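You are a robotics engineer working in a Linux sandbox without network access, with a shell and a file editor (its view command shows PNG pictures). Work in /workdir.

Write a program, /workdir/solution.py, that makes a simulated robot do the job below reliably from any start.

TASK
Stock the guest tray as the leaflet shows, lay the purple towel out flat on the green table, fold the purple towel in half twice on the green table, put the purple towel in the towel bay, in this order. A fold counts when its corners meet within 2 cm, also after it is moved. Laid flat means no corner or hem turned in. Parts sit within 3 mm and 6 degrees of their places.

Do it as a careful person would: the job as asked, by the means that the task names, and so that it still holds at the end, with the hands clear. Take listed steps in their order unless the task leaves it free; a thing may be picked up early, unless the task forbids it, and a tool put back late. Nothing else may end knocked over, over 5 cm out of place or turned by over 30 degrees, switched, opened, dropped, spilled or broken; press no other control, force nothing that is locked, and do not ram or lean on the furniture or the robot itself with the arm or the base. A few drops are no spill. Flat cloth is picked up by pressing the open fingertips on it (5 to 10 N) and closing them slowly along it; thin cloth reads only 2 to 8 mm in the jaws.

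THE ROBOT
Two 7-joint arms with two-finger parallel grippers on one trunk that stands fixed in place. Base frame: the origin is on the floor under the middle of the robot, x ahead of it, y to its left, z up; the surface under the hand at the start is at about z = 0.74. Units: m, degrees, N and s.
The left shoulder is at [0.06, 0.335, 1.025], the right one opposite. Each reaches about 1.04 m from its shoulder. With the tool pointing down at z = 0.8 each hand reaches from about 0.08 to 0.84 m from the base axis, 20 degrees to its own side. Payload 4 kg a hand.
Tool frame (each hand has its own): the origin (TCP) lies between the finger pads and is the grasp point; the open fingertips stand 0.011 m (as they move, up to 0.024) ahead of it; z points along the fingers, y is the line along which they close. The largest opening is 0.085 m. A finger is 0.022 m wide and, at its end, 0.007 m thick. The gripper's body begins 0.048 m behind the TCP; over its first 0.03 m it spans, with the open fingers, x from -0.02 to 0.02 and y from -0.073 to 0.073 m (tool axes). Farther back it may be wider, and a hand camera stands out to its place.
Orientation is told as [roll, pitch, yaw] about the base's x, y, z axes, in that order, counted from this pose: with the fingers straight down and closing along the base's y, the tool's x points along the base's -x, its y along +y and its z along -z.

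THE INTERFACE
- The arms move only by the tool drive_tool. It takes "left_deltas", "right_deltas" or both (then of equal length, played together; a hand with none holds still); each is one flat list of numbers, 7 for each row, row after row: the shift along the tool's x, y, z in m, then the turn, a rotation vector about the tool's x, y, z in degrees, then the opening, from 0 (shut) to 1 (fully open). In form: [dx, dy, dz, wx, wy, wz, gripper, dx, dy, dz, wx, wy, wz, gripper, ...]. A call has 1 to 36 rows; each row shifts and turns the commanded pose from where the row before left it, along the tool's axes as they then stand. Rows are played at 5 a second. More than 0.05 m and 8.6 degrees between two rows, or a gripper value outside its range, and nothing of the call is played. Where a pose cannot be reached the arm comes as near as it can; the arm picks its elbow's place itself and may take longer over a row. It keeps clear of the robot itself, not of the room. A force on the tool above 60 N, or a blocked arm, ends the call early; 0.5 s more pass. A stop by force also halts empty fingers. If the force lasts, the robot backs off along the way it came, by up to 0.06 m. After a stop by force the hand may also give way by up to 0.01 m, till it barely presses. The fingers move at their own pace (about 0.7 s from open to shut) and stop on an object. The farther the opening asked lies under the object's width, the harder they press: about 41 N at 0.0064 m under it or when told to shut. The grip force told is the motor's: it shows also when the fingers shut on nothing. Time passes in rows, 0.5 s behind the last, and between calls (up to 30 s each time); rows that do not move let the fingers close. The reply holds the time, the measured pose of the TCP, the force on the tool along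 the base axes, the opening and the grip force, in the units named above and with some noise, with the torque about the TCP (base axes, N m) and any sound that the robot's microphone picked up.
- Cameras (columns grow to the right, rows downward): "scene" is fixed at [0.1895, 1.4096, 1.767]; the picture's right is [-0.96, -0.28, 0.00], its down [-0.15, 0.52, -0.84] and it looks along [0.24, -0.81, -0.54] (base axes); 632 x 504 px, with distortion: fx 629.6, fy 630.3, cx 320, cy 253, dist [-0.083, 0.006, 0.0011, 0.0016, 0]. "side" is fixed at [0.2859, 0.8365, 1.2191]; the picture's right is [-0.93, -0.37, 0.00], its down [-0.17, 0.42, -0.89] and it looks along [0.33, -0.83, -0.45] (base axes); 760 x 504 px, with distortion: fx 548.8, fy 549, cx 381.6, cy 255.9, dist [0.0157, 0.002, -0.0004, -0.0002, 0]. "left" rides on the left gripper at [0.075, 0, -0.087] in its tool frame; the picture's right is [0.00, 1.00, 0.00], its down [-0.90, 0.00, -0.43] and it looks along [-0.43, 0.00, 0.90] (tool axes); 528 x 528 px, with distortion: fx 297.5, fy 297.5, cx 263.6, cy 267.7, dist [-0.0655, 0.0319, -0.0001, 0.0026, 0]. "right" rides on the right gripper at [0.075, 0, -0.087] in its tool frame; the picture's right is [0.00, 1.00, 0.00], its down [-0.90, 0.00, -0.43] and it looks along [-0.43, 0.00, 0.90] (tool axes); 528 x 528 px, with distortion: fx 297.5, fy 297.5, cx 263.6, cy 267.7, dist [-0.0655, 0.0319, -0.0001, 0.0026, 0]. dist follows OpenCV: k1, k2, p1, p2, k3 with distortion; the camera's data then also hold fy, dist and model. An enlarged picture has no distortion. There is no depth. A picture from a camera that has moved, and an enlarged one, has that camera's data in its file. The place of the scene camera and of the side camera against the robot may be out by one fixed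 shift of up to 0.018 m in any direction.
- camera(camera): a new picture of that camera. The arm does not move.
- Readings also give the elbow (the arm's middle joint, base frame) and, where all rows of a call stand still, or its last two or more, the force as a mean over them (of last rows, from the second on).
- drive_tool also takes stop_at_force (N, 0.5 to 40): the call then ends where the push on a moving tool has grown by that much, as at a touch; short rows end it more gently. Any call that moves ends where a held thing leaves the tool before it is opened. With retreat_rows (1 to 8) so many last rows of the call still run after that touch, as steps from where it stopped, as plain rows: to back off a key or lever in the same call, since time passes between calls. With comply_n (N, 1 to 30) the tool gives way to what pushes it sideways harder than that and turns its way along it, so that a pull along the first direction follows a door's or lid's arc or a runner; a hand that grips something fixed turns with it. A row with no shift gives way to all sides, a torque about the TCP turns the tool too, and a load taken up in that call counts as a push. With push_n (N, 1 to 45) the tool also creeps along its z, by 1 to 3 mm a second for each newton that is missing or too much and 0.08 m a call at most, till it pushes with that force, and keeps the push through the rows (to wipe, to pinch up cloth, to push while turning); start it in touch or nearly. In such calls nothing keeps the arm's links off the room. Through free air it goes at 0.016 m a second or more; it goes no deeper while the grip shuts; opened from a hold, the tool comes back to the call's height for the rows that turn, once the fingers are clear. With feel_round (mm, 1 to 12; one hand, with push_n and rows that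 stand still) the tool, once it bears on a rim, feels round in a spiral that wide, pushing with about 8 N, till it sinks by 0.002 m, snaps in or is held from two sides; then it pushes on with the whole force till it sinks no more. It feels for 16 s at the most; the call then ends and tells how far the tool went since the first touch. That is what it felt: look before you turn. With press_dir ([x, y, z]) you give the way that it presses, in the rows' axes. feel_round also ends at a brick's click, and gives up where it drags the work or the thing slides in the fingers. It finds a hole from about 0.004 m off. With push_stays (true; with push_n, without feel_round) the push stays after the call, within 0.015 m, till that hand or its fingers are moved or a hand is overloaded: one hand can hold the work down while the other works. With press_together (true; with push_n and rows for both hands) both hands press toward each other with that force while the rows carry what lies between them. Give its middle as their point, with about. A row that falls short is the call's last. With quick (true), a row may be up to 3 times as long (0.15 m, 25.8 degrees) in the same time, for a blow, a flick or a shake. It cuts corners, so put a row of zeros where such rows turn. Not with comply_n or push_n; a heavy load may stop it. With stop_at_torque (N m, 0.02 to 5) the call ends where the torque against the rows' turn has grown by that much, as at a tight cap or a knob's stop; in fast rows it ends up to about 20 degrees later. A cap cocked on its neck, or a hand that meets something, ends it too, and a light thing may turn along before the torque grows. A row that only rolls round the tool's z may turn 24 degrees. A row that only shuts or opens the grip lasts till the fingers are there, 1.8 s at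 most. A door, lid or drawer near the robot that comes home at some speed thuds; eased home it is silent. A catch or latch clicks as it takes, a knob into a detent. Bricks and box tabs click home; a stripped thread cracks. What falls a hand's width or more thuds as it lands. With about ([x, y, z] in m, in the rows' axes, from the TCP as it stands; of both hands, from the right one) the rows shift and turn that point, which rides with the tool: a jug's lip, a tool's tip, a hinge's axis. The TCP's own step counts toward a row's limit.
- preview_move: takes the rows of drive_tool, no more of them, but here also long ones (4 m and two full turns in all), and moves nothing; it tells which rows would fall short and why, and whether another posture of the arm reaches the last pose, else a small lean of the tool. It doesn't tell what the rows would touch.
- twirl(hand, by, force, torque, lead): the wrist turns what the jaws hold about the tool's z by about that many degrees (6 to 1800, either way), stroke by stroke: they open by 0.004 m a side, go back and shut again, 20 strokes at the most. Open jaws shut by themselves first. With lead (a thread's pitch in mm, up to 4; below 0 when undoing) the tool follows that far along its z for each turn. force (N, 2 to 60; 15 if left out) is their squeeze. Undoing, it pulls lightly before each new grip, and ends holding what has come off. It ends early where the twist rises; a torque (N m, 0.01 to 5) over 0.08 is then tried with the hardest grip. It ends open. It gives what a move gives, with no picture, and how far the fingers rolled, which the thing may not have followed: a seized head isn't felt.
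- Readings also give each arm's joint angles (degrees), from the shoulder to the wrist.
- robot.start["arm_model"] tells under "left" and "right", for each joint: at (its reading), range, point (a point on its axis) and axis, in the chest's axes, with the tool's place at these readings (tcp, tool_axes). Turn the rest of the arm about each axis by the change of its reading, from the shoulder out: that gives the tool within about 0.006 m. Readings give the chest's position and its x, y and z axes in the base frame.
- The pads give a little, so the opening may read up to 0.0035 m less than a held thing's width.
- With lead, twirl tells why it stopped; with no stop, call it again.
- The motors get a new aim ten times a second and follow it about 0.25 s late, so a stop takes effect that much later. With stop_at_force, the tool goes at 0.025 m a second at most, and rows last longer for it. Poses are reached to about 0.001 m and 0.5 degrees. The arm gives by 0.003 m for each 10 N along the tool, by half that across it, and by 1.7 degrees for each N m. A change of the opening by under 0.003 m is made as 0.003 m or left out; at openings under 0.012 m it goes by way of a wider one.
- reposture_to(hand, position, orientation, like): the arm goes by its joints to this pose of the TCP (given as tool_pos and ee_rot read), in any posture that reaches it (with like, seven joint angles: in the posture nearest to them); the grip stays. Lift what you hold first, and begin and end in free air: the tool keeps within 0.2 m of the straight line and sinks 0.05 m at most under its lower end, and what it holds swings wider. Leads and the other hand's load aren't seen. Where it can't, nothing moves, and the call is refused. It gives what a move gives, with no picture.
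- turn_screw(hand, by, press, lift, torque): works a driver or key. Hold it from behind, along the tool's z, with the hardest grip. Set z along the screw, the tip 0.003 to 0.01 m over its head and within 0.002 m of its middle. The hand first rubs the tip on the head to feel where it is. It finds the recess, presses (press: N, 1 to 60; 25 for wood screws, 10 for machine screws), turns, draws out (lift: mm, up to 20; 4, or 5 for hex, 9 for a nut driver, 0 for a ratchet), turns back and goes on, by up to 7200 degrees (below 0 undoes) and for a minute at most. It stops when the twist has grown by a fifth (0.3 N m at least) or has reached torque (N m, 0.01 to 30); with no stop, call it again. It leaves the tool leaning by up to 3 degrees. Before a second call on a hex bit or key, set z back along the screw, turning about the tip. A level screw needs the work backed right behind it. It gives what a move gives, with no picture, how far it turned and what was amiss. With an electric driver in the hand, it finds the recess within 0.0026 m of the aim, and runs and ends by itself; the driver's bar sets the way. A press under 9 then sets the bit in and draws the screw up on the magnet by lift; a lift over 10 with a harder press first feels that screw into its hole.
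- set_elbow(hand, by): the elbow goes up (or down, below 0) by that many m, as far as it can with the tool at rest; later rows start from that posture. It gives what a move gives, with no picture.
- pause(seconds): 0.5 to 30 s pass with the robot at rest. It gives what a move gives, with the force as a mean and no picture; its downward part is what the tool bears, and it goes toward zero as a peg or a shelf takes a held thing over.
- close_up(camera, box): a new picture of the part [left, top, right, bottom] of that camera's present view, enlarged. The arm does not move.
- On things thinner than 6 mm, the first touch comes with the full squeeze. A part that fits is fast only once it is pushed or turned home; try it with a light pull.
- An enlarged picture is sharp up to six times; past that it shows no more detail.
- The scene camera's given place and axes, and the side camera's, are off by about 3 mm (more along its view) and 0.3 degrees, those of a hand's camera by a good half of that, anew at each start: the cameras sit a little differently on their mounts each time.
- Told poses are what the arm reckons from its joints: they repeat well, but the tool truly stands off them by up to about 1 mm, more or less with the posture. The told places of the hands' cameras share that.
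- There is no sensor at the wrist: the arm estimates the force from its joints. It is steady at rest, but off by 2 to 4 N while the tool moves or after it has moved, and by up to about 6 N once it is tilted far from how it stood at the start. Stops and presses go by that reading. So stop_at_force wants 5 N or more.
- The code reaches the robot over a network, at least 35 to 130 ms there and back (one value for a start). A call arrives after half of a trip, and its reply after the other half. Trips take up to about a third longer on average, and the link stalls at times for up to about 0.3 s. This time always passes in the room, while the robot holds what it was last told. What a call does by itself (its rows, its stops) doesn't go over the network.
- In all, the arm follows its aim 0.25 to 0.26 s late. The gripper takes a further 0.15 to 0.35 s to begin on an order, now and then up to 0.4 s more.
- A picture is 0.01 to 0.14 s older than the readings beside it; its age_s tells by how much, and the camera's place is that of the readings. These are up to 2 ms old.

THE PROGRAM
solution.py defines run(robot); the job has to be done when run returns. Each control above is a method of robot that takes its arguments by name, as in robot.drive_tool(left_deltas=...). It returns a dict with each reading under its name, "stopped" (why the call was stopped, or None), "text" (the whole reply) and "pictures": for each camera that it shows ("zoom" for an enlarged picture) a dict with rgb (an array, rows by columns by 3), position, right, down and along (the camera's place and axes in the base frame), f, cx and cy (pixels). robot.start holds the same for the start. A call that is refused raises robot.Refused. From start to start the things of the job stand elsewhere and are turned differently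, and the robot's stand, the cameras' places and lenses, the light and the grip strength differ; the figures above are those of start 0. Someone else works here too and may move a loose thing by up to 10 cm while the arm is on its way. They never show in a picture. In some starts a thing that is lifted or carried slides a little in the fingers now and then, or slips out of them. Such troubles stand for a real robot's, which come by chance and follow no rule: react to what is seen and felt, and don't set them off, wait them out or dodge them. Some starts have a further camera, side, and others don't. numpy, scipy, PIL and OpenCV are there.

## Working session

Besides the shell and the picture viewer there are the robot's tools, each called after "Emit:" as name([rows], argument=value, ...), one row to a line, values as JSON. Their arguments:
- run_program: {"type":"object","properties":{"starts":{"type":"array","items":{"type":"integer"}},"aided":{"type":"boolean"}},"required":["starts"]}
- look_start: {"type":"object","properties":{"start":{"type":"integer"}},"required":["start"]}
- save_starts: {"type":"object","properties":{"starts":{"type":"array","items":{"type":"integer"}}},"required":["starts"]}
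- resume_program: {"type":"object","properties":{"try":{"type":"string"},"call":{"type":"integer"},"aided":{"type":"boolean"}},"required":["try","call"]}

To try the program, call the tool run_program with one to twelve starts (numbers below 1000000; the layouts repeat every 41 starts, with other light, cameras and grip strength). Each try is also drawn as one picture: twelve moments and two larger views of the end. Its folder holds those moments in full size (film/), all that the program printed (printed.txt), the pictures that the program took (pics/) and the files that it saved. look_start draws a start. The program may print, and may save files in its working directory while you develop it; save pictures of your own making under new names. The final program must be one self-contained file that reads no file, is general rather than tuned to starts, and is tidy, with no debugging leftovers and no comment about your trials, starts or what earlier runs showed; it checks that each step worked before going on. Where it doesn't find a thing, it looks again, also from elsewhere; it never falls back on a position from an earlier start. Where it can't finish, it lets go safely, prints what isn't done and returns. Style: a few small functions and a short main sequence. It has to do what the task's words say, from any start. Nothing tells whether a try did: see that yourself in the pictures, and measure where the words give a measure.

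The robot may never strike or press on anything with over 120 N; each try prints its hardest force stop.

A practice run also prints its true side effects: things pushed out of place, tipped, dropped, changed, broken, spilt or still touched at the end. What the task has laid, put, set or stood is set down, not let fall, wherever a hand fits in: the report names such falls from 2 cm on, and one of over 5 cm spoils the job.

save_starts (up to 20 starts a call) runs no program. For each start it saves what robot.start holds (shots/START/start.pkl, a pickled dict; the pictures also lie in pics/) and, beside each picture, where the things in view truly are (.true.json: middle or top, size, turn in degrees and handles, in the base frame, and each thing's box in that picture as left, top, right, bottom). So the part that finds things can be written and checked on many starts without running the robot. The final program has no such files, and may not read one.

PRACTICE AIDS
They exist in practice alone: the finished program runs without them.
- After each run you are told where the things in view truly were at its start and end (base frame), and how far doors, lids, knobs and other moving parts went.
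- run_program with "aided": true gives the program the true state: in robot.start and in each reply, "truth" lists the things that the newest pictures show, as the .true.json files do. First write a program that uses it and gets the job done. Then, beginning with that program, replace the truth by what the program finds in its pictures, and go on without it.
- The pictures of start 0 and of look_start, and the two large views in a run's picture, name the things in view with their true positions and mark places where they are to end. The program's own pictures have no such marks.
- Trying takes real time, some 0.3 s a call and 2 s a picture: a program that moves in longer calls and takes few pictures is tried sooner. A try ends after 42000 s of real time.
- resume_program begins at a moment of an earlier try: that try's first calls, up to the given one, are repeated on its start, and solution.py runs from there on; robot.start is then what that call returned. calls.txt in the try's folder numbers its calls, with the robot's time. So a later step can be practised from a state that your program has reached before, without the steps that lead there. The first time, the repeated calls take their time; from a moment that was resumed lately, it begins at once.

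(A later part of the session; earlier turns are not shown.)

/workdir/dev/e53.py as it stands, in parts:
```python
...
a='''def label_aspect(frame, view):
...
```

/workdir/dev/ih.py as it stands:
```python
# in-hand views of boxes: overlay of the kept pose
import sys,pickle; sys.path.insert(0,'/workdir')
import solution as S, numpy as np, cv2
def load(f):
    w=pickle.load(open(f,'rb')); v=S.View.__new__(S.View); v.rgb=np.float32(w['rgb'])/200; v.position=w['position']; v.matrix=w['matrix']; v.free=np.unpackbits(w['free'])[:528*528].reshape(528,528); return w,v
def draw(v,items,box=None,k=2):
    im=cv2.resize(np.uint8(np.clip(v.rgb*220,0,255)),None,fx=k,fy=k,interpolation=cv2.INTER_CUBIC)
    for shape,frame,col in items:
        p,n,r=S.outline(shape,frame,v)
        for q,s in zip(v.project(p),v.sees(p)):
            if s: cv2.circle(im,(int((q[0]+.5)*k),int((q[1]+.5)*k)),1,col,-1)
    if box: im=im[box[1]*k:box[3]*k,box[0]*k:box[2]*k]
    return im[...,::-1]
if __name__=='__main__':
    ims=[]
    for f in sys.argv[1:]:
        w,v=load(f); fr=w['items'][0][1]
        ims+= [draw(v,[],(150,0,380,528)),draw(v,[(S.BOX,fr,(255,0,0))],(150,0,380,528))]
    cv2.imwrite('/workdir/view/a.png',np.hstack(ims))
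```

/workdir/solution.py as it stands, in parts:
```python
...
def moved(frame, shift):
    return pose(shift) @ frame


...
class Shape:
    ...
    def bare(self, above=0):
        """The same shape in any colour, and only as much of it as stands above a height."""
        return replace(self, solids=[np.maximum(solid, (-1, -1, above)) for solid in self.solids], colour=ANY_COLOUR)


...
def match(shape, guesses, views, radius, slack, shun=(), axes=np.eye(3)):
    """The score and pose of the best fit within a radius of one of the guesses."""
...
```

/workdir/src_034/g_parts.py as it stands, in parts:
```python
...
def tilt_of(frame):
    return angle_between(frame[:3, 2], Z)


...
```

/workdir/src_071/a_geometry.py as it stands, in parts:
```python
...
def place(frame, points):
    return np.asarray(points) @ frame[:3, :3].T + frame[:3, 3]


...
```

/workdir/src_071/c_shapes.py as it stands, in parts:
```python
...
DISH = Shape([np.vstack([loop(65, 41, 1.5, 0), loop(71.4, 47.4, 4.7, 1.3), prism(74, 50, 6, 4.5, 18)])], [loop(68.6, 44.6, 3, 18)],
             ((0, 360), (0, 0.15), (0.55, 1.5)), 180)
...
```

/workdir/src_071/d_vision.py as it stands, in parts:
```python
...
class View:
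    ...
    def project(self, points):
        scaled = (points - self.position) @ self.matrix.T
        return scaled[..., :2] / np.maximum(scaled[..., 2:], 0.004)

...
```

```bash
cd /workdir; grep -h -A2 "lowered soap dish" runs/0[4-7]*/log.txt | grep -E "lowered|again" | cut -c1-110 | awk '{$1="";$2="";$3="";print}' | cut -c1-60 | sort | awk '/again/{print; next} {a[int($4)]++} END{for(k in a) print k, a[k]}' | head -40; echo; grep -h "lowered soap [-0-9]" runs/0[4-7]*/log.txt | awk '{print $6}' | sort -n | tr '\n' ' '; echo; grep -h -A4 "lowered soap dish" runs/0[4-7]*/log.txt | grep "seated/free" | awk '{printf "%.2f ", $7-$6}' | tr ' ' '\n' | sort -n | tr '\n' ' '; sed -n 1,80p src/e_scene.py
```

```text
   again 0.9
-1 24
0 27
3 5
4 22
5 5
7 3

-2.1 -1.5 -1.3 -1.3 -0.9 -0.8 -0.6 -0.4 -0.4 -0.3 -0.2 -0.2 -0.1 -0.1 -0.1 -0.1 -0.1 -0.1 -0.0 -0.0 -0.0 -0.0 -0.0 -0.0 -0.0 -0.0 0.0 0.1 0.1 0.1 0.1 0.1 0.1 0.1 0.1 0.1 0.1 0.1 0.2 0.2 0.2 0.2 0.3 0.3 0.3 0.3 0.4 0.4 0.6 0.7 1.1 5.0 
0.00 0.00 0.00 0.00 0.00 0.00 0.00 0.00 0.00 0.00 0.00 0.00 0.00 0.00 0.00 0.00 0.00 0.00 0.00 0.00 0.00 0.00 0.00 0.00 0.00 0.00 0.00 0.00 0.00 0.00 0.00 0.00 0.00 0.00 0.00 0.01 0.01 0.01 0.01 0.01 0.01 0.01 0.01 0.01 0.01 0.01 0.01 0.01 0.01 0.02 0.03 0.04 
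# ---------------------------------------------------------------- the scene

@dataclass(eq=False)
class Thing:
    name: str
    shape: Shape
    frame: np.ndarray = None  # where it was last seen
    lost: bool = True

    @property
    def middle(self):
        return place(self.frame, self.shape.middle)

    def covers(self, points):
        """Whether points lie within its footprint."""
        if self.frame is None:
            return np.zeros(points.shape[:-1], bool)
        return (abs(place(inverse(self.frame), points)) < self.shape.size / 2)[..., :2].all(-1)


@dataclass(eq=False)
class Part(Thing):
    seat: tuple = None  # where it belongs, in the tray's frame (mm)
    rim: float = TRAY_TOP  # the height at which it enters its seat (mm)
    pinch: float = 0  # how high above its foot the fingertips end (mm)
    width: float = None  # what the jaws close on, if it is round (mm)
    seated: bool = False
    fell_at: np.ndarray = None  # where it slipped out of the fingers
    missed_at: tuple = ()  # where it seemed to be, but was not to be had

    @property
    def depth(self):
        """How far it goes into its seat."""
        return (self.rim - self.seat[2]) / 1000

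    @property
    def deep(self):
        """Whether its seat holds it upright; in a shallow one it can lie cocked."""
        return self.depth > 0.01

    def missed(self, why):
        """Note that it is not to be had where it seemed to be."""
        self.lost, self.missed_at = True, (*self.missed_at, self.middle)
        return Trouble(why)


def parts_in_order():
    """The leaflet's steps."""
    return [Part('cup', CUP, seat=(*CUP_HOLE, 14), pinch=52, width=56),
            Part('lid', LID, seat=(*CUP_HOLE, 83), rim=89, pinch=15.5, width=15),
            *[Part('toothbrush box', BOX, seat=(*slot, 5), pinch=126) for slot in BOX_SLOTS],
            Part('soap dish', DISH, seat=(*DISH_RECESS, 21), pinch=9),
            Part('soap', SOAP, seat=(*DISH_RECESS, 24), rim=39, pinch=16),
            Part('shampoo', BLUE_BOTTLE, seat=(*BOTTLE_HOLES[0], 5), pinch=50, width=30),
            Part('body wash', PINK_BOTTLE, seat=(*BOTTLE_HOLES[1], 5), pinch=50, width=30)]


def attitudes(shape):
    """(odds, rotations, height of the floor) for the ways in which a part may stand, lie or lean, likeliest first."""
    ways = [(1, [np.eye(3)]), (0.9, shape.sides), (0.75, [turn(X, 180)])]
    ways += [(0.75, [turn(axis, tilt) for axis in ((Y, X) if shape.symmetry else (Y,))]) for tilt in (35, 60, 120)]
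    floors = [(1, 0.005), (0.95, 0.025), (0.85, 0.015)]
    return sorted([(odds * less, tips, floor) for odds, tips in ways for less, floor in floors], key=by_score, reverse=True)


LOOKOUTS = [((0.41, 0.14), (0.41, -0.2)), ((0.61, 0.28), (0.63, -0.36)), ((0.45, 0.38), (0.48, -0.52))]
PARKING = {'left': (0.45, 0.38), 'right': (0.48, -0.52)}
TOUR_SHIFTS = [(0, 0), (0, -0.03), (0.02, -0.08), (-0.03, 0.07)]
LEVEL = (20, 20, 1, 0.2, 0.2, 5)
LOOSE = (10, 10, 4, 8, 8, 15)


class Scene:
    """What the hand cameras have shown of the table and the things on it."""

    def __init__(self, arms):
        self.arms = arms
        self.tray, self.board, self.leaflet = Thing('tray', TRAY), Thing('board', BOARD), Thing('leaflet', LEAFLET)
        self.parts = parts_in_order()
```

```bash
cd /workdir/dev; ls ../runs/056_start358/ | grep -i dish; python3 - <<'E'
from ih import *
ims=[]
for k in (0,1):
    w,v=load(f'../runs/056_start358/v163_soapdish_check{k}.pkl'); fr=w['items'][0][1]
    c=v.project(S.place(fr,S.DISH.middle)).astype(int); box=(max(c[0]-130,0),max(c[1]-110,0),max(c[0]-130,0)+260,max(c[1]-110,0)+220)
    ims.append(np.vstack([draw(v,[],box,3),draw(v,[(S.DISH,fr,(255,0,0))],box,3)]))
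cv2.imwrite('../view/a.png',np.hstack(ims))
E
```

```text
v136_soapdish_close.pkl
v141_soapdish_relay.pkl
v147_soapdish_close.pkl
v152_soapdish_seat.pkl
v154_soapdish_seat.pkl
v163_soapdish_check0.pkl
v163_soapdish_check1.pkl
```

View /workdir/view/a.png

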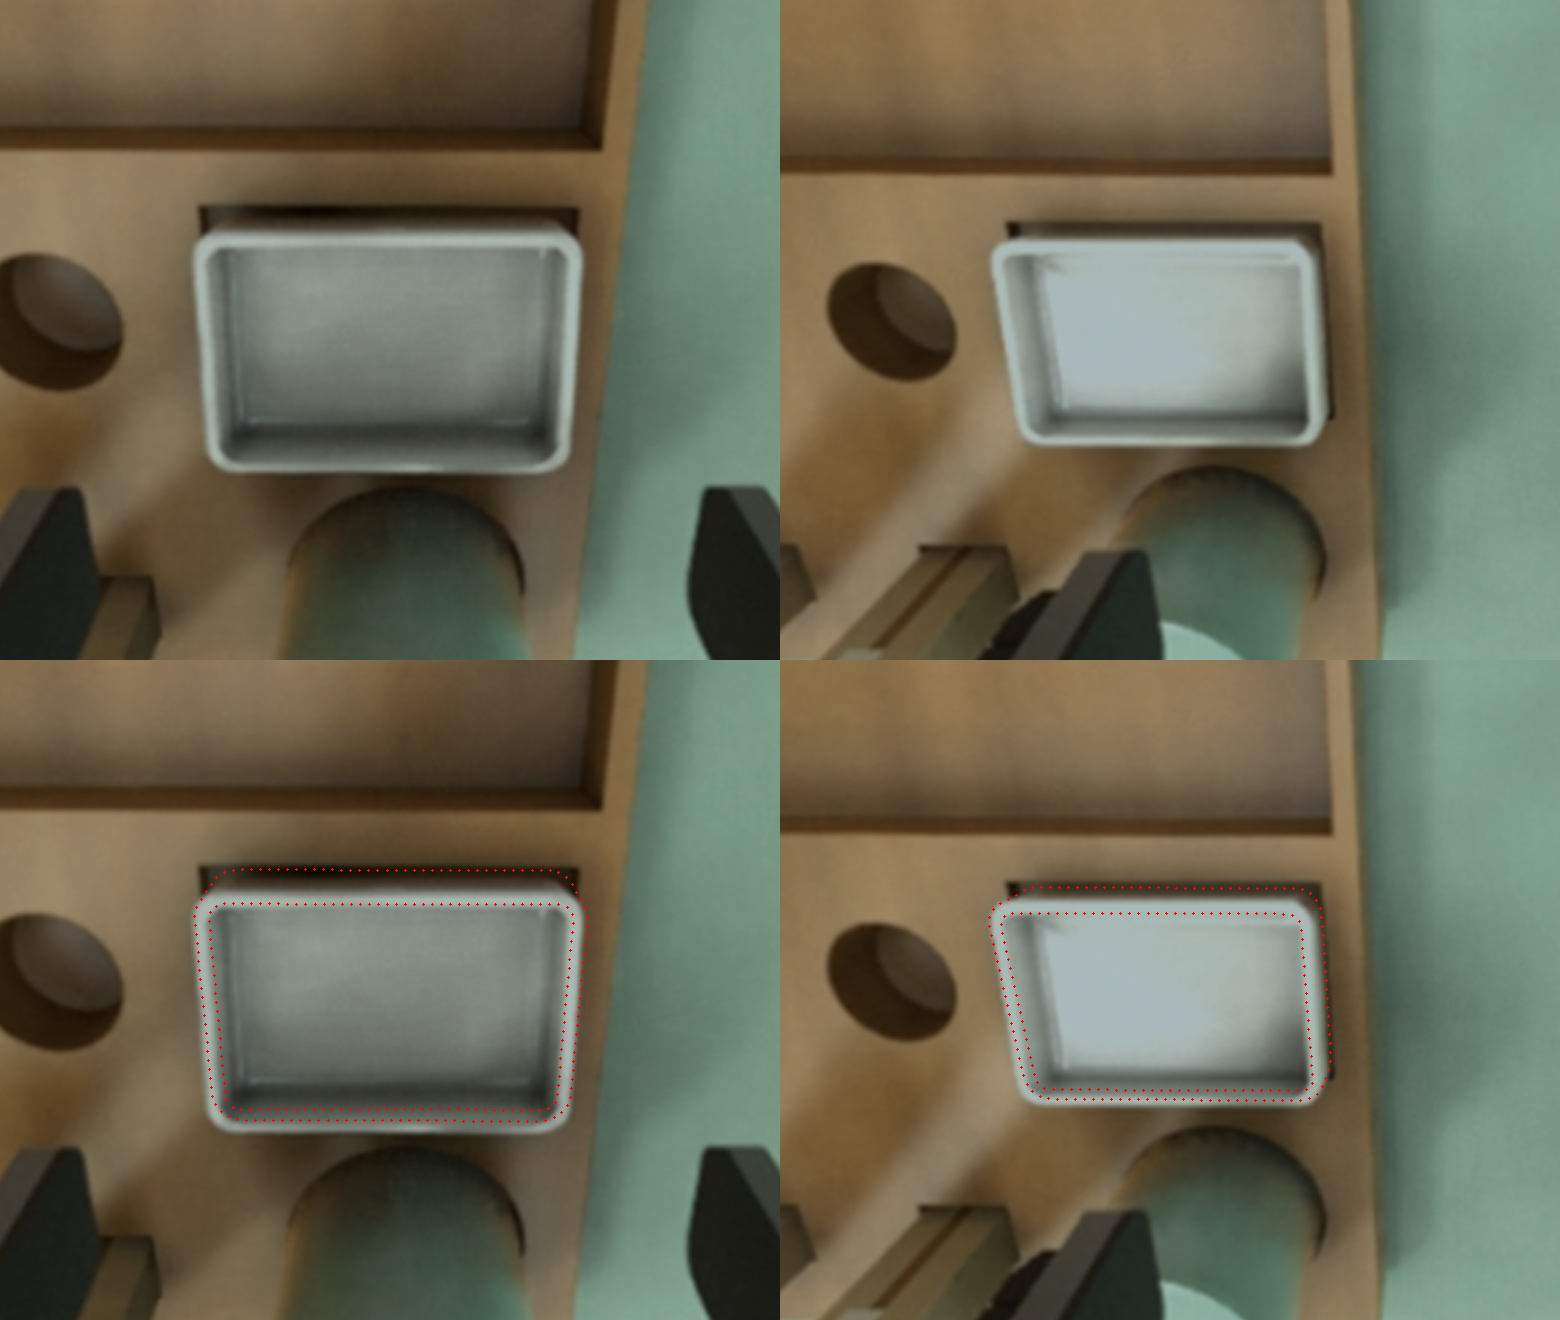

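```bash
cd /workdir; for f in $(grep -l -E "lowered soap dish [3-7]" runs/0[4-7]*/log.txt); do echo == $f; grep -E -A1 "lowered soap dish|check soap dish" $f | grep -E "lowered soap dish|again|check soap dish" | cut -c1-120; done | head -120
```

```text
== runs/040_start30/log.txt
[193 392 1199] lowered soap dish 5.3 [-0.7 -0.6 -5.3] r[ 0.3 -0.1  0. ] [-1.5, 1.3, 0.3] [7.3, 57.7, 33.2, 68.2, -31.0, 
[198 397 1219] lowered soap dish -0.9 [ 0.1 -0.5  0.9] r[ 0.2 -0.1  0. ] [-0.6, -0.6, 1.0] [7.3, 58.5, 33.2, 67.8, -30.8
[203 401 1232] check soap dish 0.86 [-4, -11, 5] 0.2 TRUE err [-0.  -1.8  1.5] yaw -55.0 tilt 0 z 0.769
== runs/040_start31/log.txt
[158 318 961] lowered soap dish 4.6 [-0.4  0.2 -4.6] r[ 0.1 -0.3 -0.1] [0.3, -0.5, 1.0] [20.7, 42.3, 27.9, 102.5, -27.7,
[163 324 981] lowered soap dish -0.6 [0.1 0.2 0.6] r[ 0.1  0.1 -0.1] [0.5, 0.2, 3.4] [20.9, 42.9, 27.8, 102.8, -27.9, 41
[168 327 994] check soap dish 0.88 [-2, -5, -10] 0.2 TRUE err [ 1.3 -1.5  0. ] yaw -172.0 tilt 0 z 0.769
== runs/041_start9/log.txt
[160 338 953] lowered soap dish 7.6 [ 0.2 -0.3 -7.6] r[0.2 0.2 0.1] [-2.1, -0.4, 0.4] [-0.7, 58.1, 26.5, 64.0, -25.4, 63
[165 344 977] lowered soap dish -0.7 [ 0.  -0.   0.7] r[-0.   0.3  0.1] [0.2, 0.3, 0.5] [-0.3, 59.1, 27.0, 62.9, -24.9, 
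[170 347 990] check soap dish 0.87 [2, -3, -9] 0.1 TRUE err [0.3 0.5 0.1] yaw 132.0 tilt 0 z 0.769
== runs/042_start21/log.txt
[284 575 2499] lowered soap dish 4.7 [-0.8  0.5 -4.7] r[-0.2 -0.6 -0.4] [0.3, 0.1, 1.6] [16.9, 56.7, 36.6, 72.8, -34.6, 
[289 579 2519] lowered soap dish 4.7 [-0.3 -0.3 -4.7] r[-0.  -0.4  0.1] [-0.1, 0.4, 0.7] [17.1, 56.9, 36.8, 72.4, -34.3,
[294 585 2545] lowered soap dish -0.5 [ 0.2 -0.5  0.5] r[0.1 0.2 0.1] [0.0, -0.7, 2.4] [17.3, 57.6, 36.9, 72.3, -34.0, 6
[299 589 2558] check soap dish 0.83 [-2, -2, -10] 0.3 TRUE err [-0.6  0.1 -0. ] yaw 140.0 tilt 0 z 0.769
== runs/042_start23/log.txt
[302 670 2718] lowered soap dish 3.8 [-0.7 -0.8 -3.8] r[-0.1 -0.1  0.1] [-0.5, -0.5, 0.5] [21.5, 48.3, 25.3, 87.2, -25.6
[307 675 2742] lowered soap dish 5.1 [-0.4 -0.4 -5.1] r[-0.  -0.2 -0.3] [-2.3, 0.0, 2.2] [21.7, 48.6, 25.5, 86.7, -25.2,
[312 681 2769] lowered soap dish -0.2 [-0.1 -0.2  0.2] r[ 0.1  0.  -0.3] [-0.7, -1.1, 0.8] [22.2, 49.1, 25.8, 86.9, -25.
[317 684 2784] check soap dish 0.86 [-8, -1, -8] 0.3 TRUE err [-0.7 -0.3  0.2] yaw 146.0 tilt 0 z 0.769
== runs/052_start232/log.txt
[174 368 1242] lowered soap dish 4.3 [ 0.1  0.3 -4.3] r[ 0.  -0.2 -0.3] [-1.7, 0.1, 1.1] [-11.1, 43.4, -13.7, 96.4, 14.0
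[179 373 1258] lowered soap dish 5.3 [-0.7  0.5 -5.3] r[-0.1 -0.   0. ] [1.2, 0.9, 0.2] [-11.4, 43.6, -14.0, 96.0, 14.0,
[184 378 1278] lowered soap dish -1.0 [ 0.2 -0.3  1. ] r[-0.1 -0.3  0. ] [-0.4, 0.2, -0.4] [-11.5, 44.1, -14.1, 96.5, 14
[189 382 1288] check soap dish 0.84 [-5, -7, -17] 0.4 
== runs/056_start335/log.txt
[160 342 524] lowered soap dish 4.4 [-1.8  0.4 -4. ] r[-0.3 -0.4 -0.2] [-0.2, -1.4, 0.1] [2.1, 53.1, 27.0, 79.0, -39.6, 
[165 348 536] lowered soap dish -1.3 [0.4 0.  1.2] r[-0.2  0.3  0.1] [0.6, -0.4, 1.5] [1.9, 53.6, 26.8, 79.3, -40.1, 42.
[170 351 543] check soap dish 0.85 [1, 5, -13] 0.3 TRUE err [-1.3  0.6 -0.3] yaw 97.0 tilt 0 z 0.769
== runs/056_start343/log.txt
[154 311 501] lowered soap dish 7.2 [ 0.6 -0.4 -7.2] r[ 0.1  0.2 -0. ] [0.3, -0.6, 0.7] [-14.9, 60.4, 16.8, 55.7, -16.5,
[159 317 514] lowered soap dish -0.9 [1.  0.6 0.9] r[ 0. -0.  0.] [0.4, 0.0, 1.0] [-14.9, 60.6, 16.8, 56.4, -16.4, 66.0,
[164 321 520] check soap dish 0.91 [-8, 1, -13] 0.4 TRUE err [-0.3 -0.  -0.3] yaw 39.0 tilt 0 z 0.769
== runs/056_start352/log.txt
[156 326 507] lowered soap dish 4.4 [-0.6 -0.7 -4.4] r[ 0.6 -0.4 -0. ] [-1.4, -1.0, -0.4] [-1.4, 68.5, -23.2, 40.2, 22.8
[161 332 519] lowered soap dish -0.5 [-0.5 -0.3  0.5] r[-0.1  0.   0. ] [-2.1, -0.3, 0.8] [-1.9, 68.9, -23.5, 40.5, 22.6
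[166 336 526] check soap dish 0.84 [8, -8, -13] 0.3 TRUE err [-0.3  0.4 -0.3] yaw -96.0 tilt 0 z 0.769
== runs/056_start358/log.txt
[157 325 524] lowered soap dish 3.3 [-0.6  0.4 -3.3] r[ 0.  -0.4 -0. ] [0.7, 1.1, -1.4] [-1.4, 54.6, 14.2, 69.6, -14.2, 
[158 327 528]   again 0.9
[163 331 535] check soap dish 0.83 [-7, -13, 2] 0.1 TRUE err [-3.3 -1.7 -1.8] yaw -55.0 tilt 7 z 0.772
== runs/056_start364/log.txt
[155 333 528] lowered soap dish 4.3 [-0.1 -1.4 -4.3] r[ 0.4 -0.5 -0.2] [0.7, -1.2, 2.2] [-5.6, 60.3, 22.0, 57.8, -20.9, 
[160 339 540] lowered soap dish -0.5 [-0.5 -0.1  0.5] r[-0.4 -0.2  0. ] [1.6, 0.0, 0.9] [-5.9, 61.1, 21.9, 57.1, -21.2, 
[165 343 547] check soap dish 0.88 [8, 6, -11] 0.3 TRUE err [-0.9  0.4 -0.1] yaw -52.0 tilt 0 z 0.769
== runs/067_start430/log.txt
[157 346 565] lowered soap dish 4.7 [ 0.1  0.7 -4.7] r[-0.1  0.4 -0.1] [-0.8, -0.1, 2.9] [-5.2, 46.4, 12.1, 87.8, -12.6,
[162 351 573] lowered soap dish 4.4 [-0.8 -0.7 -4.3] r[ 0.3 -0.3 -0.1] [-0.6, -0.4, -0.5] [-5.9, 46.1, 11.5, 88.5, -13.5
[167 356 580] lowered soap dish 4.8 [-0.7 -0.4 -4.8] r[ 0.2 -0.2 -0.1] [0.2, 0.5, 2.7] [-5.9, 46.1, 11.7, 88.6, -13.7, 4
[172 361 588] lowered soap dish 4.8 [-0.1 -0.1 -4.8] r[ 0.1 -0.4 -0. ] [-0.2, 0.1, 1.7] [-6.1, 46.0, 11.6, 88.9, -14.0, 
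[177 366 595] lowered soap dish 4.8 [-0.4  0.2 -4.8] r[ 0.2 -0.2 -0.3] [0.9, 0.5, 1.7] [-5.8, 46.1, 11.8, 88.7, -14.1, 4
[182 370 602] lowered soap dish 7.2 [-0.7 -0.4 -7.2] r[0.2 0.1 0.5] [-0.9, -0.7, 2.3] [-5.3, 46.2, 12.5, 88.1, -14.2, 46
[187 375 609] lowered soap dish 4.7 [ 0.6  0.  -4.7] r[0.2 0.4 0.2] [-0.4, 0.8, 1.6] [-5.6, 46.0, 12.5, 88.6, -14.3, 46.
[192 380 616] lowered soap dish 3.3 [-0.1 -0.8 -3.3] r[ 0.2  0.2 -0.2] [-0.7, 0.1, 2.4] [-5.3, 46.2, 12.5, 88.5, -14.4, 
[197 386 624] lowered soap dish -1.1 [-0.5 -0.2  1.1] r[0.2 0.2 0.3] [0.3, 0.2, 0.5] [-4.9, 46.7, 13.0, 88.6, -14.7, 45.
[202 390 629] check soap dish 0.88 [-6, 4, -13] 0.4 TRUE err [-1.4 -0.2 -0.3] yaw 139.0 tilt 0 z 0.769
== runs/067_start438/log.txt
[156 332 551] lowered soap dish 4.3 [ 0.4  0.3 -4.3] r[-0.1  0.1 -0.2] [-1.5, 1.6, 0.4] [-6.7, 45.4, -10.7, 90.7, 10.7, 
[161 338 559] lowered soap dish 0.6 [ 0.8  0.1 -0.6] r[-0.1  0.1 -0.2] [-1.6, 0.2, 0.6] [-6.7, 45.8, -10.5, 91.0, 10.7, 
[166 342 565] check soap dish 0.79 [-8, -8, -15] 0.3 TRUE err [ 2.  -0.6 -0.5] yaw 91.0 tilt 0 z 0.769
== runs/067_start441/log.txt
[270 551 784] lowered soap dish 4.5 [-0.3 -0.3 -4.5] r[-0.3 -0.3 -0.1] [-0.4, 0.1, -1.1] [24.4, 43.8, 34.1, 102.6, -34.2
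[275 556 793] lowered soap dish 4.9 [ 0.3 -0.3 -4.9] r[-0.1  0.3  0.4] [-0.1, -1.0, -0.2] [25.3, 43.7, 34.6, 103.0, -34.
[280 561 802] lowered soap dish 3.8 [ 0.6 -0.7 -3.8] r[ 0.   0.2 -0.4] [0.8, -0.9, 1.2] [29.1, 44.3, 36.7, 103.6, -31.7,
[285 566 812] lowered soap dish 5.2 [ 0.  -0.6 -5.2] r[ 0.2 -0.1  0.1] [-0.8, -0.9, 0.3] [28.2, 43.9, 36.0, 103.8, -32.4
[290 571 821] lowered soap dish 4.1 [ 0.3 -0.1 -4.1] r[ 0.1 -0.3  0.1] [0.9, 0.0, 1.3] [28.9, 44.2, 36.4, 103.8, -32.0, 
[295 576 830] lowered soap dish 5.0 [ 0.7 -0.5 -4.9] r[ 0.   0.  -0.2] [0.6, -0.4, 1.2] [29.7, 44.4, 36.8, 103.8, -31.4,
[300 581 842] lowered soap dish 0.5 [ 0.1 -0.3 -0.5] r[-0.1 -0.3 -0.3] [0.4, -1.3, 3.6] [29.8, 44.9, 36.6, 103.9, -31.4,
[305 586 849] check soap dish 0.87 [3, 4, -10] 0.2 TRUE err [0.4 0.4 0. ] yaw -172.0 tilt 0 z 0.769
== runs/067_start445/log.txt
[177 323 548] lowered soap dish 4.9 [-0.3  1.2 -4.9] r[ 0.  -0.  -0.1] [-1.5, 0.4, 0.7] [-16.2, 63.4, 6.1, 47.9, -6.4, 6
[182 328 556] lowered soap dish 3.5 [ 0.4  0.  -3.5] r[ 0.   0.1 -0.1] [-2.5, 0.0, -0.9] [-16.1, 63.3, 6.0, 48.3, -6.3, 
[187 333 564] lowered soap dish 0.2 [ 0.9  0.2 -0.2] r[-0.2  0.4  0. ] [-0.4, 0.4, -0.2] [-15.7, 64.5, 6.3, 46.5, -5.9, 
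[192 337 569] check soap dish 0.92 [-4, -5, -6] 0.4 TRUE err [0.8 0.7 0.4] yaw -73.0 tilt 0 z 0.769
== runs/070_start507/log.txt
[154 331 487] lowered soap dish 4.9 [ 0.8 -0.9 -4.9] r[ 0.4 -0.1 -0. ] [1.2, 0.4, 0.0] [-14.7, 59.4, 16.7, 58.2, -16.3, 
[159 336 497] lowered soap dish -0.8 [ 0.4 -0.2  0.8] r[0.1 0.2 0. ] [-0.6, 0.6, 0.2] [-14.4, 59.7, 16.7, 58.7, -16.1, 6
[164 340 504] check soap dish 0.92 [6, 4, -12] 0.4 TRUE err [ 0.9  0.2 -0.2] yaw 39.0 tilt 0 z 0.769
== runs/070_start522/log.txt
[156 348 519] lowered soap dish 4.3 [-0.4  0.  -4.3] r[ 0.  -0.4 -0.2] [-0.9, -1.8, -1.5] [-0.4, 54.7, 16.6, 69.5, -16.2
[161 353 528] lowered soap dish 4.7 [-0.6  0.3 -4.7] r[ 0.  -0.6 -0.4] [0.0, 0.1, -0.5] [-0.3, 54.6, 16.6, 69.8, -16.4, 
[166 359 538] lowered soap dish 0.2 [-0.4 -0.8 -0.2] r[ 0.1 -0.   0.1] [0.1, -0.2, 1.1] [0.1, 55.3, 17.2, 69.2, -16.3, 5
[171 363 548] check soap dish 0.86 [1, -1, -7] 0.3 TRUE err [-1.6 -1.1  0.3] yaw -55.0 tilt 0 z 0.769
== runs/070_start528/log.txt
[485 945 1435] lowered soap dish 4.3 [-1.3 -0.1 -4.3] r[ 0.  -0.5 -0.1] [-1.1, 0.2, -1.6] [2.0, 63.8, 42.3, 58.1, -39.8,
[490 951 1445] lowered soap dish -0.2 [-0.  -0.4  0.2] r[-0.2  0.4 -0.3] [0.0, -1.0, -1.1] [2.1, 65.1, 42.6, 56.3, -38.9
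[495 954 1450] check soap dish 0.88 [-4, 3, -8] 0.1 TRUE err [-1.1  0.3  0.2] yaw 128.0 tilt 0 z 0.769
```

```bash
cd /workdir/dev; diff <(grep -n "rival" ../src_056/g_parts.py | cut -d: -f2-) <(grep -n "rival" ../src/g_parts.py| cut -d: -f2-); cat > ck.py <<'E'
from ih import *
import glob,re
from solution import *
for f0 in ['../runs/056_start358/v163_soapdish_check0.pkl']+sorted(glob.glob('../runs/070*/v*soapdish_check0.pkl')):
    w,v0=load(f0); _,v1=load(f0.replace('check0','check1')); home=w['items'][0][1]; views=[v0,v1]
    shape=DISH.bare()
    score, frame = match(shape, [home], views, 0.003, (2, 2, 0.5, 0.5, 0.5, 3))
    perched = [moved(home, Z * 0.005 * share) for share in (0, 0.5, 1)]
    rival = match(shape, perched, views, 0.005, (3, 3, 2, 4, 4, 3))
    off = place(rival[1], shape.middle) - place(home, shape.middle)
    print(f0[8:22], round(score,3), round(rival[0],3), np.round(off*1000,1), round(tilt_of(rival[1]),1))
E
python3 ck.py
```

```text
3c3
<     if rival[0] > score + 0.06:
---
>     if rival[0] > score + (0.06 if part.deep else 0.025):
056_start358/v 0.834 0.87 [-0.9 -1.4  0.4] 5.6
070_start495/v 0.881 0.883 [ 0.2 -0.8 -1.8] 0.6
070_start499/v 0.87 0.872 [-0.5  0.4 -1.5] 0.4
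070_start502/v 0.918 0.919 [-0.5  0.3 -1.3] 0.3
070_start505/v 0.93 0.931 [-0.8 -0.1 -2.1] 0.5
070_start507/v 0.918 0.918 [ 0.5  0.5 -1.5] 0.3
070_start512/v 0.885 0.886 [ 0.3  0.4 -1.5] 0.0
070_start516/v 0.813 0.816 [ 0.3 -0.4 -1.4] 0.7
070_start520/v 0.815 0.816 [-0.1 -0.2 -1.9] 1.1
070_start522/v 0.861 0.874 [-1.6 -0.3  1.4] 2.0
070_start525/v 0.898 0.901 [ 0.5  1.  -2. ] 0.4
070_start527/v 0.933 0.932 [-1.1 -0.2 -1.8] 0.6
070_start528/v 0.88 0.899 [-0.5  0.2 -1.1] 1.0
```

```bash
cd /workdir; sed -n 80,240p src/e_scene.py; cat src/z_main.py
```

```text
        self.parts = parts_in_order()
        self.holders = []
        self.mounts, self.balances = {}, {}
        self.table = self.bare = self.towel = np.zeros(GRID.shape[:2], bool)
        self.tours, self.hem = 0, None

    def shoot(self, hand):
        picture = self.arms.call('camera', camera=hand.name)['pictures'][hand.name]
        hand.resume()
        return picture, hand.aim, min(hand.reading('width'), JAWS)

    def look(self, hand):
        return View(*self.shoot(hand), self.mounts[hand], self.balances[hand])

    def lookout(self, hand, spot, height=1.1):
        """A pose from which the hand's camera looks out over the table."""
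        point = np.array([*spot, height])
        return tool_pose(point, heading(point - hand.shoulder) + 30 * hand.side)

    def tour(self):
        """Pictures from all lookouts, taken from somewhat other places on each tour."""
        shift = TOUR_SHIFTS[self.tours % len(TOUR_SHIFTS)]
        self.tours += 1
        shots = {hand: [] for hand in self.arms.hands}
        for spots in LOOKOUTS:
            for hand, spot in sorted(zip(self.arms.hands, spots), key=lambda pair: pair[0].side * pair[0].aim[1, 3]):
                travel(self, hand, self.lookout(hand, np.add(spot, shift)), JAWS).play()
            for hand in self.arms.hands:
                shots[hand].append(self.shoot(hand))
        return shots

    def settle_in(self):
        """Take a known posture, calibrate both cameras and find everything."""
        for hand, spot in zip(self.arms.hands, LOOKOUTS[0]):
            hand.reposture(self.lookout(hand, spot))
        shots = self.tour()
        for hand, taken in shots.items():
            self.mounts[hand] = camera_mount(taken)
            table = np.median([View(*shot, self.mounts[hand]).table_colour() for shot in taken], axis=0)
            self.balances[hand] = np.array([0.6, 0.75, 0.66]) / table
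        self.survey(shots)
        self.holders = [Thing('holder', HOLDER, part.frame) for part in self.parts if part.shape is BOX and not part.lost]

    def survey(self, shots):
        """Find everything in the pictures of a tour."""
        views = [View(*shot, self.mounts[hand], self.balances[hand]) for hand in shots for shot in shots[hand]]
        self.map_table(views)
        for thing in (self.tray, self.board):
            self.update(thing, views)
        if self.leaflet.lost:
            self.find_leaflet(views)
        for part in sorted(self.parts, key=lambda part: part.lost):
            if part.seated:
                part.frame = pose(self.seat(part)[:3, 3], part.frame[:3, :3])
            else:
                self.update(part, views)

    def seat(self, part):
        return self.tray.frame @ pose(np.array(part.seat) / 1000)

    @property
    def bay(self):
        return self.tray.frame @ pose(np.array([*BAY, 5]) / 1000)

    def map_table(self, views):
        """Renew, where these views show it, the maps of the table top, its bare parts and the towel."""
        seen = np.any([view.sees(GRID) for view in views], axis=0)
        green = overhead(views, [view.coloured(TABLE_COLOUR) for view in views], GRID) > 0.3
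        purple = overhead(views, [view.coloured(TOWEL_COLOUR) for view in views], GRID + 0.01 * Z) > 0.4
        if not self.table.any():
            self.table = cv2.fillConvexPoly(np.uint8(self.table), cv2.convexHull(cv2.findNonZero(np.uint8(largest(green)))), 1) > 0
        self.bare = np.where(seen, green, self.bare) & self.table
        self.towel = largest(np.where(seen, purple, self.towel) & self.table)

    def find_leaflet(self, views):
        """Its foot is the longest edge of a large white patch that faces the robot."""
        white = overhead(views, [view.coloured(LEAFLET.colour) for view in views], GRID) > 0.5
        patch = largest(ndimage.binary_closing(white & self.table & (GRID[..., 0] > 0.55), iterations=2))
        if patch.sum() * CELL ** 2 > 0.01:
            corners = polygon(patch)
            sides = [(a, b) for a, b in zip(corners, np.roll(corners, -1, axis=0)) if abs(heading(b - a) + 90) < 40]
            for a, b in sorted(sides, key=lambda side: distance(*side))[-1:]:
                guess = pose((a + b) / 2, turn(Z, heading(b - a))) @ pose(Y * LEAFLET.size[1] / 2)
                self.leaflet.frame, self.leaflet.lost = match(LEAFLET, [guess], views, 0.04, LEVEL)[1], False

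    def others(self, part):
        """The parts that this one must not be taken for."""
        return [other for other in self.parts if other is not part and not other.lost and {other.shape, part.shape} != {DISH, SOAP}]

    def sightings(self, thing, views):
        """Matches for the tray or the board: first where it was, then farther off."""
        shape = thing.shape
        if thing.frame is None:
            yield max(search(shape, views, self.table, np.eye(3), TABLE, LEVEL, 3), key=by_score, default=(0, None))
        else:
            views = [view.without(part for part in self.parts if part.seated) for view in views]
            yield match(shape, [thing.frame], views, 0.01, LEVEL)
            yield match(shape, rocked(shape, thing.frame, np.outer(range(-45, 46, 5), Z)), views, 0.13, LEVEL)

    def whereabouts(self, part):
        """For each cell of the table, how readily the part is believed to be there (0 to 1)."""
        odds = ndimage.binary_dilation(self.table, iterations=3) & ~self.leaflet.covers(GRID)
        odds = odds & (np.minimum(*(away_from(hand.shoulder) for hand in self.arms.hands)) < 0.88)
        if part.fell_at is not None:
            odds = odds * (0.75 + 0.25 / (1 + (away_from(part.fell_at) / 0.22) ** 4))
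        for spot in part.missed_at:
            odds = odds * np.where(away_from(spot) < 0.03, 0.88, 1)
        return np.float32(odds)

    def find_part(self, part, views):
        """The best match for a part. Its score favours the place where the part was, and the likelier attitudes."""
        shape, others, zone = part.shape, self.others(part), self.whereabouts(part)
        shun = [other.middle for other in others]

        def weighed(score, frame):
            return frame is not None and score * on_grid(zone, place(frame, shape.middle)[None])[0], frame

        best = 0, None
        if not part.lost:
            score, frame = match(shape.lit(part.frame), [part.frame], views, 0.012, LOOSE, shun)
            best = score * (1.25 if score > 0.55 else 1), frame
        if shape is LID and part.fell_at is not None:
            score, frame = match(shape, [self.seat(part) @ pose(Z * rise) for rise in (0, 0.005)], views, 0.015, LOOSE)
            best = max(best, weighed(0.9 * score * (score > 0.62), frame), key=by_score)
        views = [view.without(others) for view in views]
        for odds, tips, floor in attitudes(shape):
            if best[0] < min(SURE, 0.82 * odds):
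                found = zip(*(search(shape, views, zone ** 4, tip, TABLE + floor, LOOSE, 8, shun) for tip in tips))
                score, frame = best_of(max((weighed(*each) for each in rivals), key=by_score) for rivals in found)
                best = max(best, (odds * score, frame), key=by_score)
        return best

    def update(self, thing, views):
        """Find a thing in these views. One that is out of their sight stays as it was known."""
        if thing.frame is not None and not thing.lost:
            points = place(thing.frame, thing.shape.points)
            if max(view.sees(points).mean() for view in views) < 0.7:
                return
        score, frame = self.find_part(thing, views) if isinstance(thing, Part) else best_of(self.sightings(thing, views))
        note('update', thing.name, round(score, 2), frame is not None and show(frame))  #dev
        thing.lost = score < LIKELY
        if not thing.lost:
            thing.frame = by_print(thing.shape, frame, views) if lies(frame) else frame


def largest(mask):
    labels, count = ndimage.label(ndimage.binary_opening(mask))
    return labels == 1 + np.argmax(np.bincount(labels.ravel(), minlength=2)[1:])


def polygon(mask, tolerance=0.008):
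    """The corners of the convex outline of a patch of the table's grid, counterclockwise."""
    hull = cv2.convexHull(np.float32(GRID[mask][:, :2]))
    return np.insert(np.float64(cv2.approxPolyDP(hull, tolerance, True)[:, 0]), 2, TABLE, axis=1)


# ---------------------------------------------------------------- the job

def free_hand(scene, hand):
    """Set down whatever the hand holds, and draw the open jaws back."""
    with suppress(Trouble):
        hand.resume()
        hand.arrive()
    for _ in range(2):
        if hand.holds() and isinstance(hand.load, Part):
            with suppress(Trouble):
                put_aside(scene, hand)
                hand.play()
    if hand.holds():
        hand.shift(Z * (TABLE - hand.aim[2, 3]), stride=0.004).play(stop_at_force=6)
    if hand.load:
        hand.load.frame, hand.load.lost, hand.load.fell_at = None, True, hand.aim[:3, 3]
        hand.load = None
    if hand.aim[2, 3] < 1:
        hand.grip(max(hand.reading('width') + PUT_ROOM, 0.025))
        hand.go(within_reach(hand, backed(hand.aim, 0.05)), stride=0.02).play()


def free_hands(scene):
    for hand in scene.arms.hands:
        with suppress(Trouble):
            free_hand(scene, hand)


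def persist(scene, attempts, step, *arguments):
    """Do a step; after trouble, free the hands, look at everything afresh and try again."""
    for attempt in range(attempts):
        try:
            if attempt:
                free_hands(scene)
                scene.survey(scene.tour())
                dump(scene)  #dev
            return step(scene, *arguments)
        except (Trouble, ValueError) as trouble:
            note('Trouble:', repr(trouble) if isinstance(trouble, Trouble) else traceback.format_exc())  #dev
            print(f'Trouble: {trouble}')
    raise Trouble('too many attempts')


def run(robot):
    scene = Scene(Arms(robot))
    watch(scene)  #dev
    steps = [(f'seat the {part.name}', 12, stock, part) for part in scene.parts]
    steps += [('lay the towel flat and fold it', 4, fold_toward), ('fold the towel again', 4, fold_across),
              ('put the towel in the bay', 4, stow)]
    if DEV['only']: steps = [step for step in steps if any(word in step[0] for word in DEV['only'])]  #dev
    steps = [(step[0], min(step[1], DEV['attempts']), *step[2:]) for step in steps]  #dev
    try:
        scene.settle_in()
        dump(scene)  #dev
        while steps:
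            persist(scene, *steps[0][1:])
            steps.pop(0)
    except (Trouble, ValueError) as trouble:
        print(f'Stopped ({trouble}). Not done: ' + '; '.join(step[0] for step in steps))
    free_hands(scene)
    for hand in scene.arms.hands:
        with suppress(Trouble):
            park(scene, hand)
    note('end')  #dev
```

```bash
cd /workdir; cat src/a_geometry.py src/b_motion.py
```

```text
"""Stock the guest tray, then flatten, fold and stow the towel.

The left hand fetches each part to a free spot of the table, and the right hand seats it in the
tray. Everything is located by fitting shape models to the pictures of the hand cameras.
Units are metres, degrees and newtons; poses are 4 x 4 matrices in the base frame.
"""
import copy
import itertools
from contextlib import suppress
from dataclasses import dataclass, replace
from functools import cached_property, lru_cache
from operator import itemgetter

import cv2
import numpy as np
from scipy import ndimage
from scipy.spatial.transform import Rotation

X, Y, Z = np.eye(3)
TABLE = 0.74
JAWS = 0.085
DOWN = np.diag([-1.0, 1.0, -1.0])


class Trouble(Exception):
    """A step did not work out; the scene has to be looked at again."""


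# ---------------------------------------------------------------- geometry

def unit(v):
    return v / np.maximum(np.linalg.norm(v, axis=-1, keepdims=True), 1e-12)


def flat(v):
    return np.asarray(v, float) * (1, 1, 0)


def distance(a, b):
    return float(np.linalg.norm(np.asarray(a) - b))


def heading(v):
    return np.degrees(np.arctan2(v[1], v[0]))


def nearest_turn(angle, to):
    """The same direction as this angle, within half a turn of another."""
    return to + (angle - to + 180) % 360 - 180


def angle_between(a, b):
    return np.degrees(np.arccos(np.clip(unit(a) @ unit(b), -1, 1)))


def turn(axis, degrees=1.0):
    return Rotation.from_rotvec(np.asarray(axis, float) * degrees, degrees=True).as_matrix()


def rotvec(rotation):
    return Rotation.from_matrix(rotation).as_rotvec(degrees=True)


def pose(position=(0, 0, 0), rotation=np.eye(3)):
    result = np.eye(4)
    result[:3, :3], result[:3, 3] = rotation, position
    return result


def place(frame, points):
    return np.asarray(points) @ frame[:3, :3].T + frame[:3, 3]


def moved(frame, shift):
    return pose(shift) @ frame


def inverse(frame):
    return np.linalg.inv(frame)


def swing(start, end):
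    """The shortest rotation, as a vector in degrees, that takes one direction to another."""
    return unit(np.cross(start, end)) * angle_between(start, end)


def tilt_of(frame):
    return angle_between(frame[:3, 2], Z)


def lies(frame):
    return abs(frame[2, 2]) < 0.5


def levelled(rotation):
    """The nearest rotation that has one of its axes upright."""
    axis = rotation[:, abs(rotation[2]).argmax()]
    return turn(swing(axis, Z * np.sign(axis[2]))) @ rotation


def tool_pose(position, yaw, lean=(0, 0, 0)):
    return pose(position, turn(lean) @ turn(Z, yaw) @ DOWN)


def yaw_and_lean(tool):
    lean = swing(-Z, tool[:3, 2])
    return heading(turn(lean).T @ tool[:3, :3] @ -X), lean


# ---------------------------------------------------------------- moving the arms

UPPER_ARM, FOREARM, WRIST_TO_TOOL = 0.421, 0.314, 0.3095


def tip_ahead(width):
    """How far the fingertips stand ahead of the tool point at this opening."""
    return 0.024 - 0.013 * (width / JAWS) ** 2


class Hand:
    """One arm: the pose that it was last sent to, and the rows that wait to be played."""

    def __init__(self, arms, name, side):
        self.arms, self.name, self.side = arms, name, side
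        self.shoulder = np.array([0.06, 0.335 * side, 1.025])
        self.opening = min(self.reading('width'), JAWS)
        self.load = self.held = None  # the part in the jaws, and its pose in the tool's frame
        self.resume()

    @property
    def other(self):
        return self.arms.hands[self.side > 0]

    def reading(self, what):
        return self.arms.latest[f'{self.name}_{what}']

    def measured(self):
        rotation = Rotation.from_euler('xyz', self.reading('ee_rot'), degrees=True).as_matrix()
        return pose(self.reading('tool_pos'), rotation @ DOWN)

    def holds(self):
        return self.reading('grip_force') > 5 and self.reading('width') > self.opening + 0.001

    def resume(self):
        """Carry on from where the arm really is."""
        self.rows, self.aim = [], self.measured()
        self.yaw = self.unwound(self.aim, self.reading('joint angles')[6])

    def wrist_and_elbow(self, tool):
        """Where they are from the shoulder at this pose, with the elbow up."""
        arm = tool[:3, 3] - WRIST_TO_TOOL * tool[:3, 2] - self.shoulder
        along = min((arm @ arm + UPPER_ARM ** 2 - FOREARM ** 2) / (2 * np.linalg.norm(arm)), UPPER_ARM)
        return arm, unit(arm) * along + unit(Z - unit(arm) * unit(arm)[2]) * np.sqrt(UPPER_ARM ** 2 - along ** 2)

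    def posture(self, tool):
        """Bearing, span, wrist bend, forearm roll and wrist winding at this pose, with the elbow up."""
        arm, elbow = self.wrist_and_elbow(tool)
        hinge = np.cross(tool[:3, 2], arm - elbow) @ tool[:3, :3]
        winding = nearest_turn(self.side * (90 - heading(hinge)), 15)
        roll = angle_between(tool[:3, :3] @ hinge, np.cross(arm, Z))
        return heading(arm), np.linalg.norm(arm), angle_between(arm - elbow, tool[:3, 2]), roll, winding

    def unwound(self, tool, winding=15):
        """The yaw of a pose, counted so that the wrist is wound about this much there."""
        bearing, *_, exact = self.posture(tool)
        return nearest_turn(yaw_and_lean(tool)[0], bearing + 180 - self.side * nearest_turn(exact, winding))

    def reaches(self, tool):
        _, span, bend, roll, winding = self.posture(tool)
        return 0.275 < span < 0.72 and 18 < bend < 110 and roll < 85 and -158 < winding < 178

    def path(self, start, yaw, goal, stride, rows=1):
        """Evenly spaced poses from start (at this unwound yaw) to goal, and the yaw at the end."""
        end = self.unwound(goal)
        if abs(nearest_turn(end, yaw) - yaw) < 5:
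            end = nearest_turn(end, yaw)
        lean, last_lean = yaw_and_lean(start)[1], yaw_and_lean(goal)[1]
        turning = np.hypot(end - yaw, distance(lean, last_lean)) * 1.06
        count = int(max(rows, np.ceil(distance(start[:3, 3], goal[:3, 3]) / stride), np.ceil(turning / 8)))
        return [tool_pose(start[:3, 3] + (goal[:3, 3] - start[:3, 3]) * t, yaw + (end - yaw) * t,
                          lean + (last_lean - lean) * t) for t in np.arange(1, count + 1) / count], end

    def step(self, goal, opening=None):
        """Queue one row."""
        change = inverse(self.aim) @ goal
        self.opening = self.opening if opening is None else float(np.clip(opening, 0, JAWS))
        self.rows.append([*change[:3, 3], *rotvec(change[:3, :3]), self.opening / JAWS])
        self.aim = goal

    def go(self, goal, opening=None, stride=0.045, rows=1):
        """Queue a straight move."""
        poses, self.yaw = self.path(self.aim, self.yaw, goal, stride, rows)
        for each in poses:
            self.step(each, opening)
        return self

    def shift(self, by, opening=None, stride=0.045):
        return self.go(moved(self.aim, by), opening, stride)

    def grip(self, opening):
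        self.step(self.aim, opening)
        self.play()

    def reposture(self, tool):
        """Go to a pose by the joints, ending with the elbow up."""
        bearing, _, bend, _, winding = self.posture(tool)
        angles = Rotation.from_matrix(tool[:3, :3] @ DOWN).as_euler('xyz', degrees=True)
        self.arms.call('reposture_to', hand=self.name, position=tool[:3, 3].tolist(), orientation=angles.tolist(),
                       like=[-float(bearing), 20, 0, 80, 0, float(bend), float(winding)])
        self.resume()

    def play(self, **options):
        return self.arms.play(**options)

    def arrive(self):
        """Run the queued rows, and raise the elbow again if it has sunk on the way."""
        self.play()
        sunk = self.shoulder[2] + self.wrist_and_elbow(self.aim)[1][2] - self.reading('elbow')[2]
        if sunk > 0.035:
            note('elbow', self.name, round(sunk, 3), self.reading('joint angles'))  #dev
            with suppress(Trouble):
                self.arms.call('set_elbow', hand=self.name, by=float(sunk))
            self.resume()
            note('   ->', self.reading('joint angles'))  #dev


class Arms:
    """Plays the queued rows of both hands together and keeps the newest readings."""

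    def __init__(self, robot):
        self.robot, self.latest = robot, robot.start
        self.left, self.right = self.hands = Hand(self, 'left', 1), Hand(self, 'right', -1)

    def call(self, control, **arguments):
        try:
            reply = getattr(self.robot, control)(**arguments)
        except self.robot.Refused as refusal:
            for hand in self.hands:
                hand.resume()
            raise Trouble(f'{control} was refused: {refusal}') from refusal
        self.latest = reply if 'left_tool_pos' in reply else self.latest
        return reply

    def play(self, **options):
        """Run the queued rows. With options the tool may feel its way; tells why it stopped."""
        inject(self, options)  #dev
        movers = [hand for hand in self.hands if hand.rows]
        stopped = None
        while not stopped and any(hand.rows for hand in movers):
            count = min(36, max(len(hand.rows) for hand in movers))
            deltas = {}
            for hand in movers:
                rows = (hand.rows + [[0] * 6 + [hand.opening / JAWS]] * count)[:count]
                deltas[f'{hand.name}_deltas'] = [float(value) for row in rows for value in row]
                hand.rows = hand.rows[count:]
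            stopped = self.call('drive_tool', **deltas, **options)['stopped']
        for hand in movers:
            error = inverse(hand.aim) @ hand.measured()
            if not options and (np.linalg.norm(error[:3, 3]) > 0.012 or np.linalg.norm(rotvec(error[:3, :3])) > 5):
                stopped = stopped or f'the {hand.name} hand fell short'
            hand.resume()
        if stopped and 'force on the tool changed' not in stopped and 'feel_round' not in options: note('stopped:', stopped, [l for l in self.latest['text'].split('\n') if 'reach' in l])  #dev
        if stopped and not options:
            raise Trouble(stopped)
        return stopped
```

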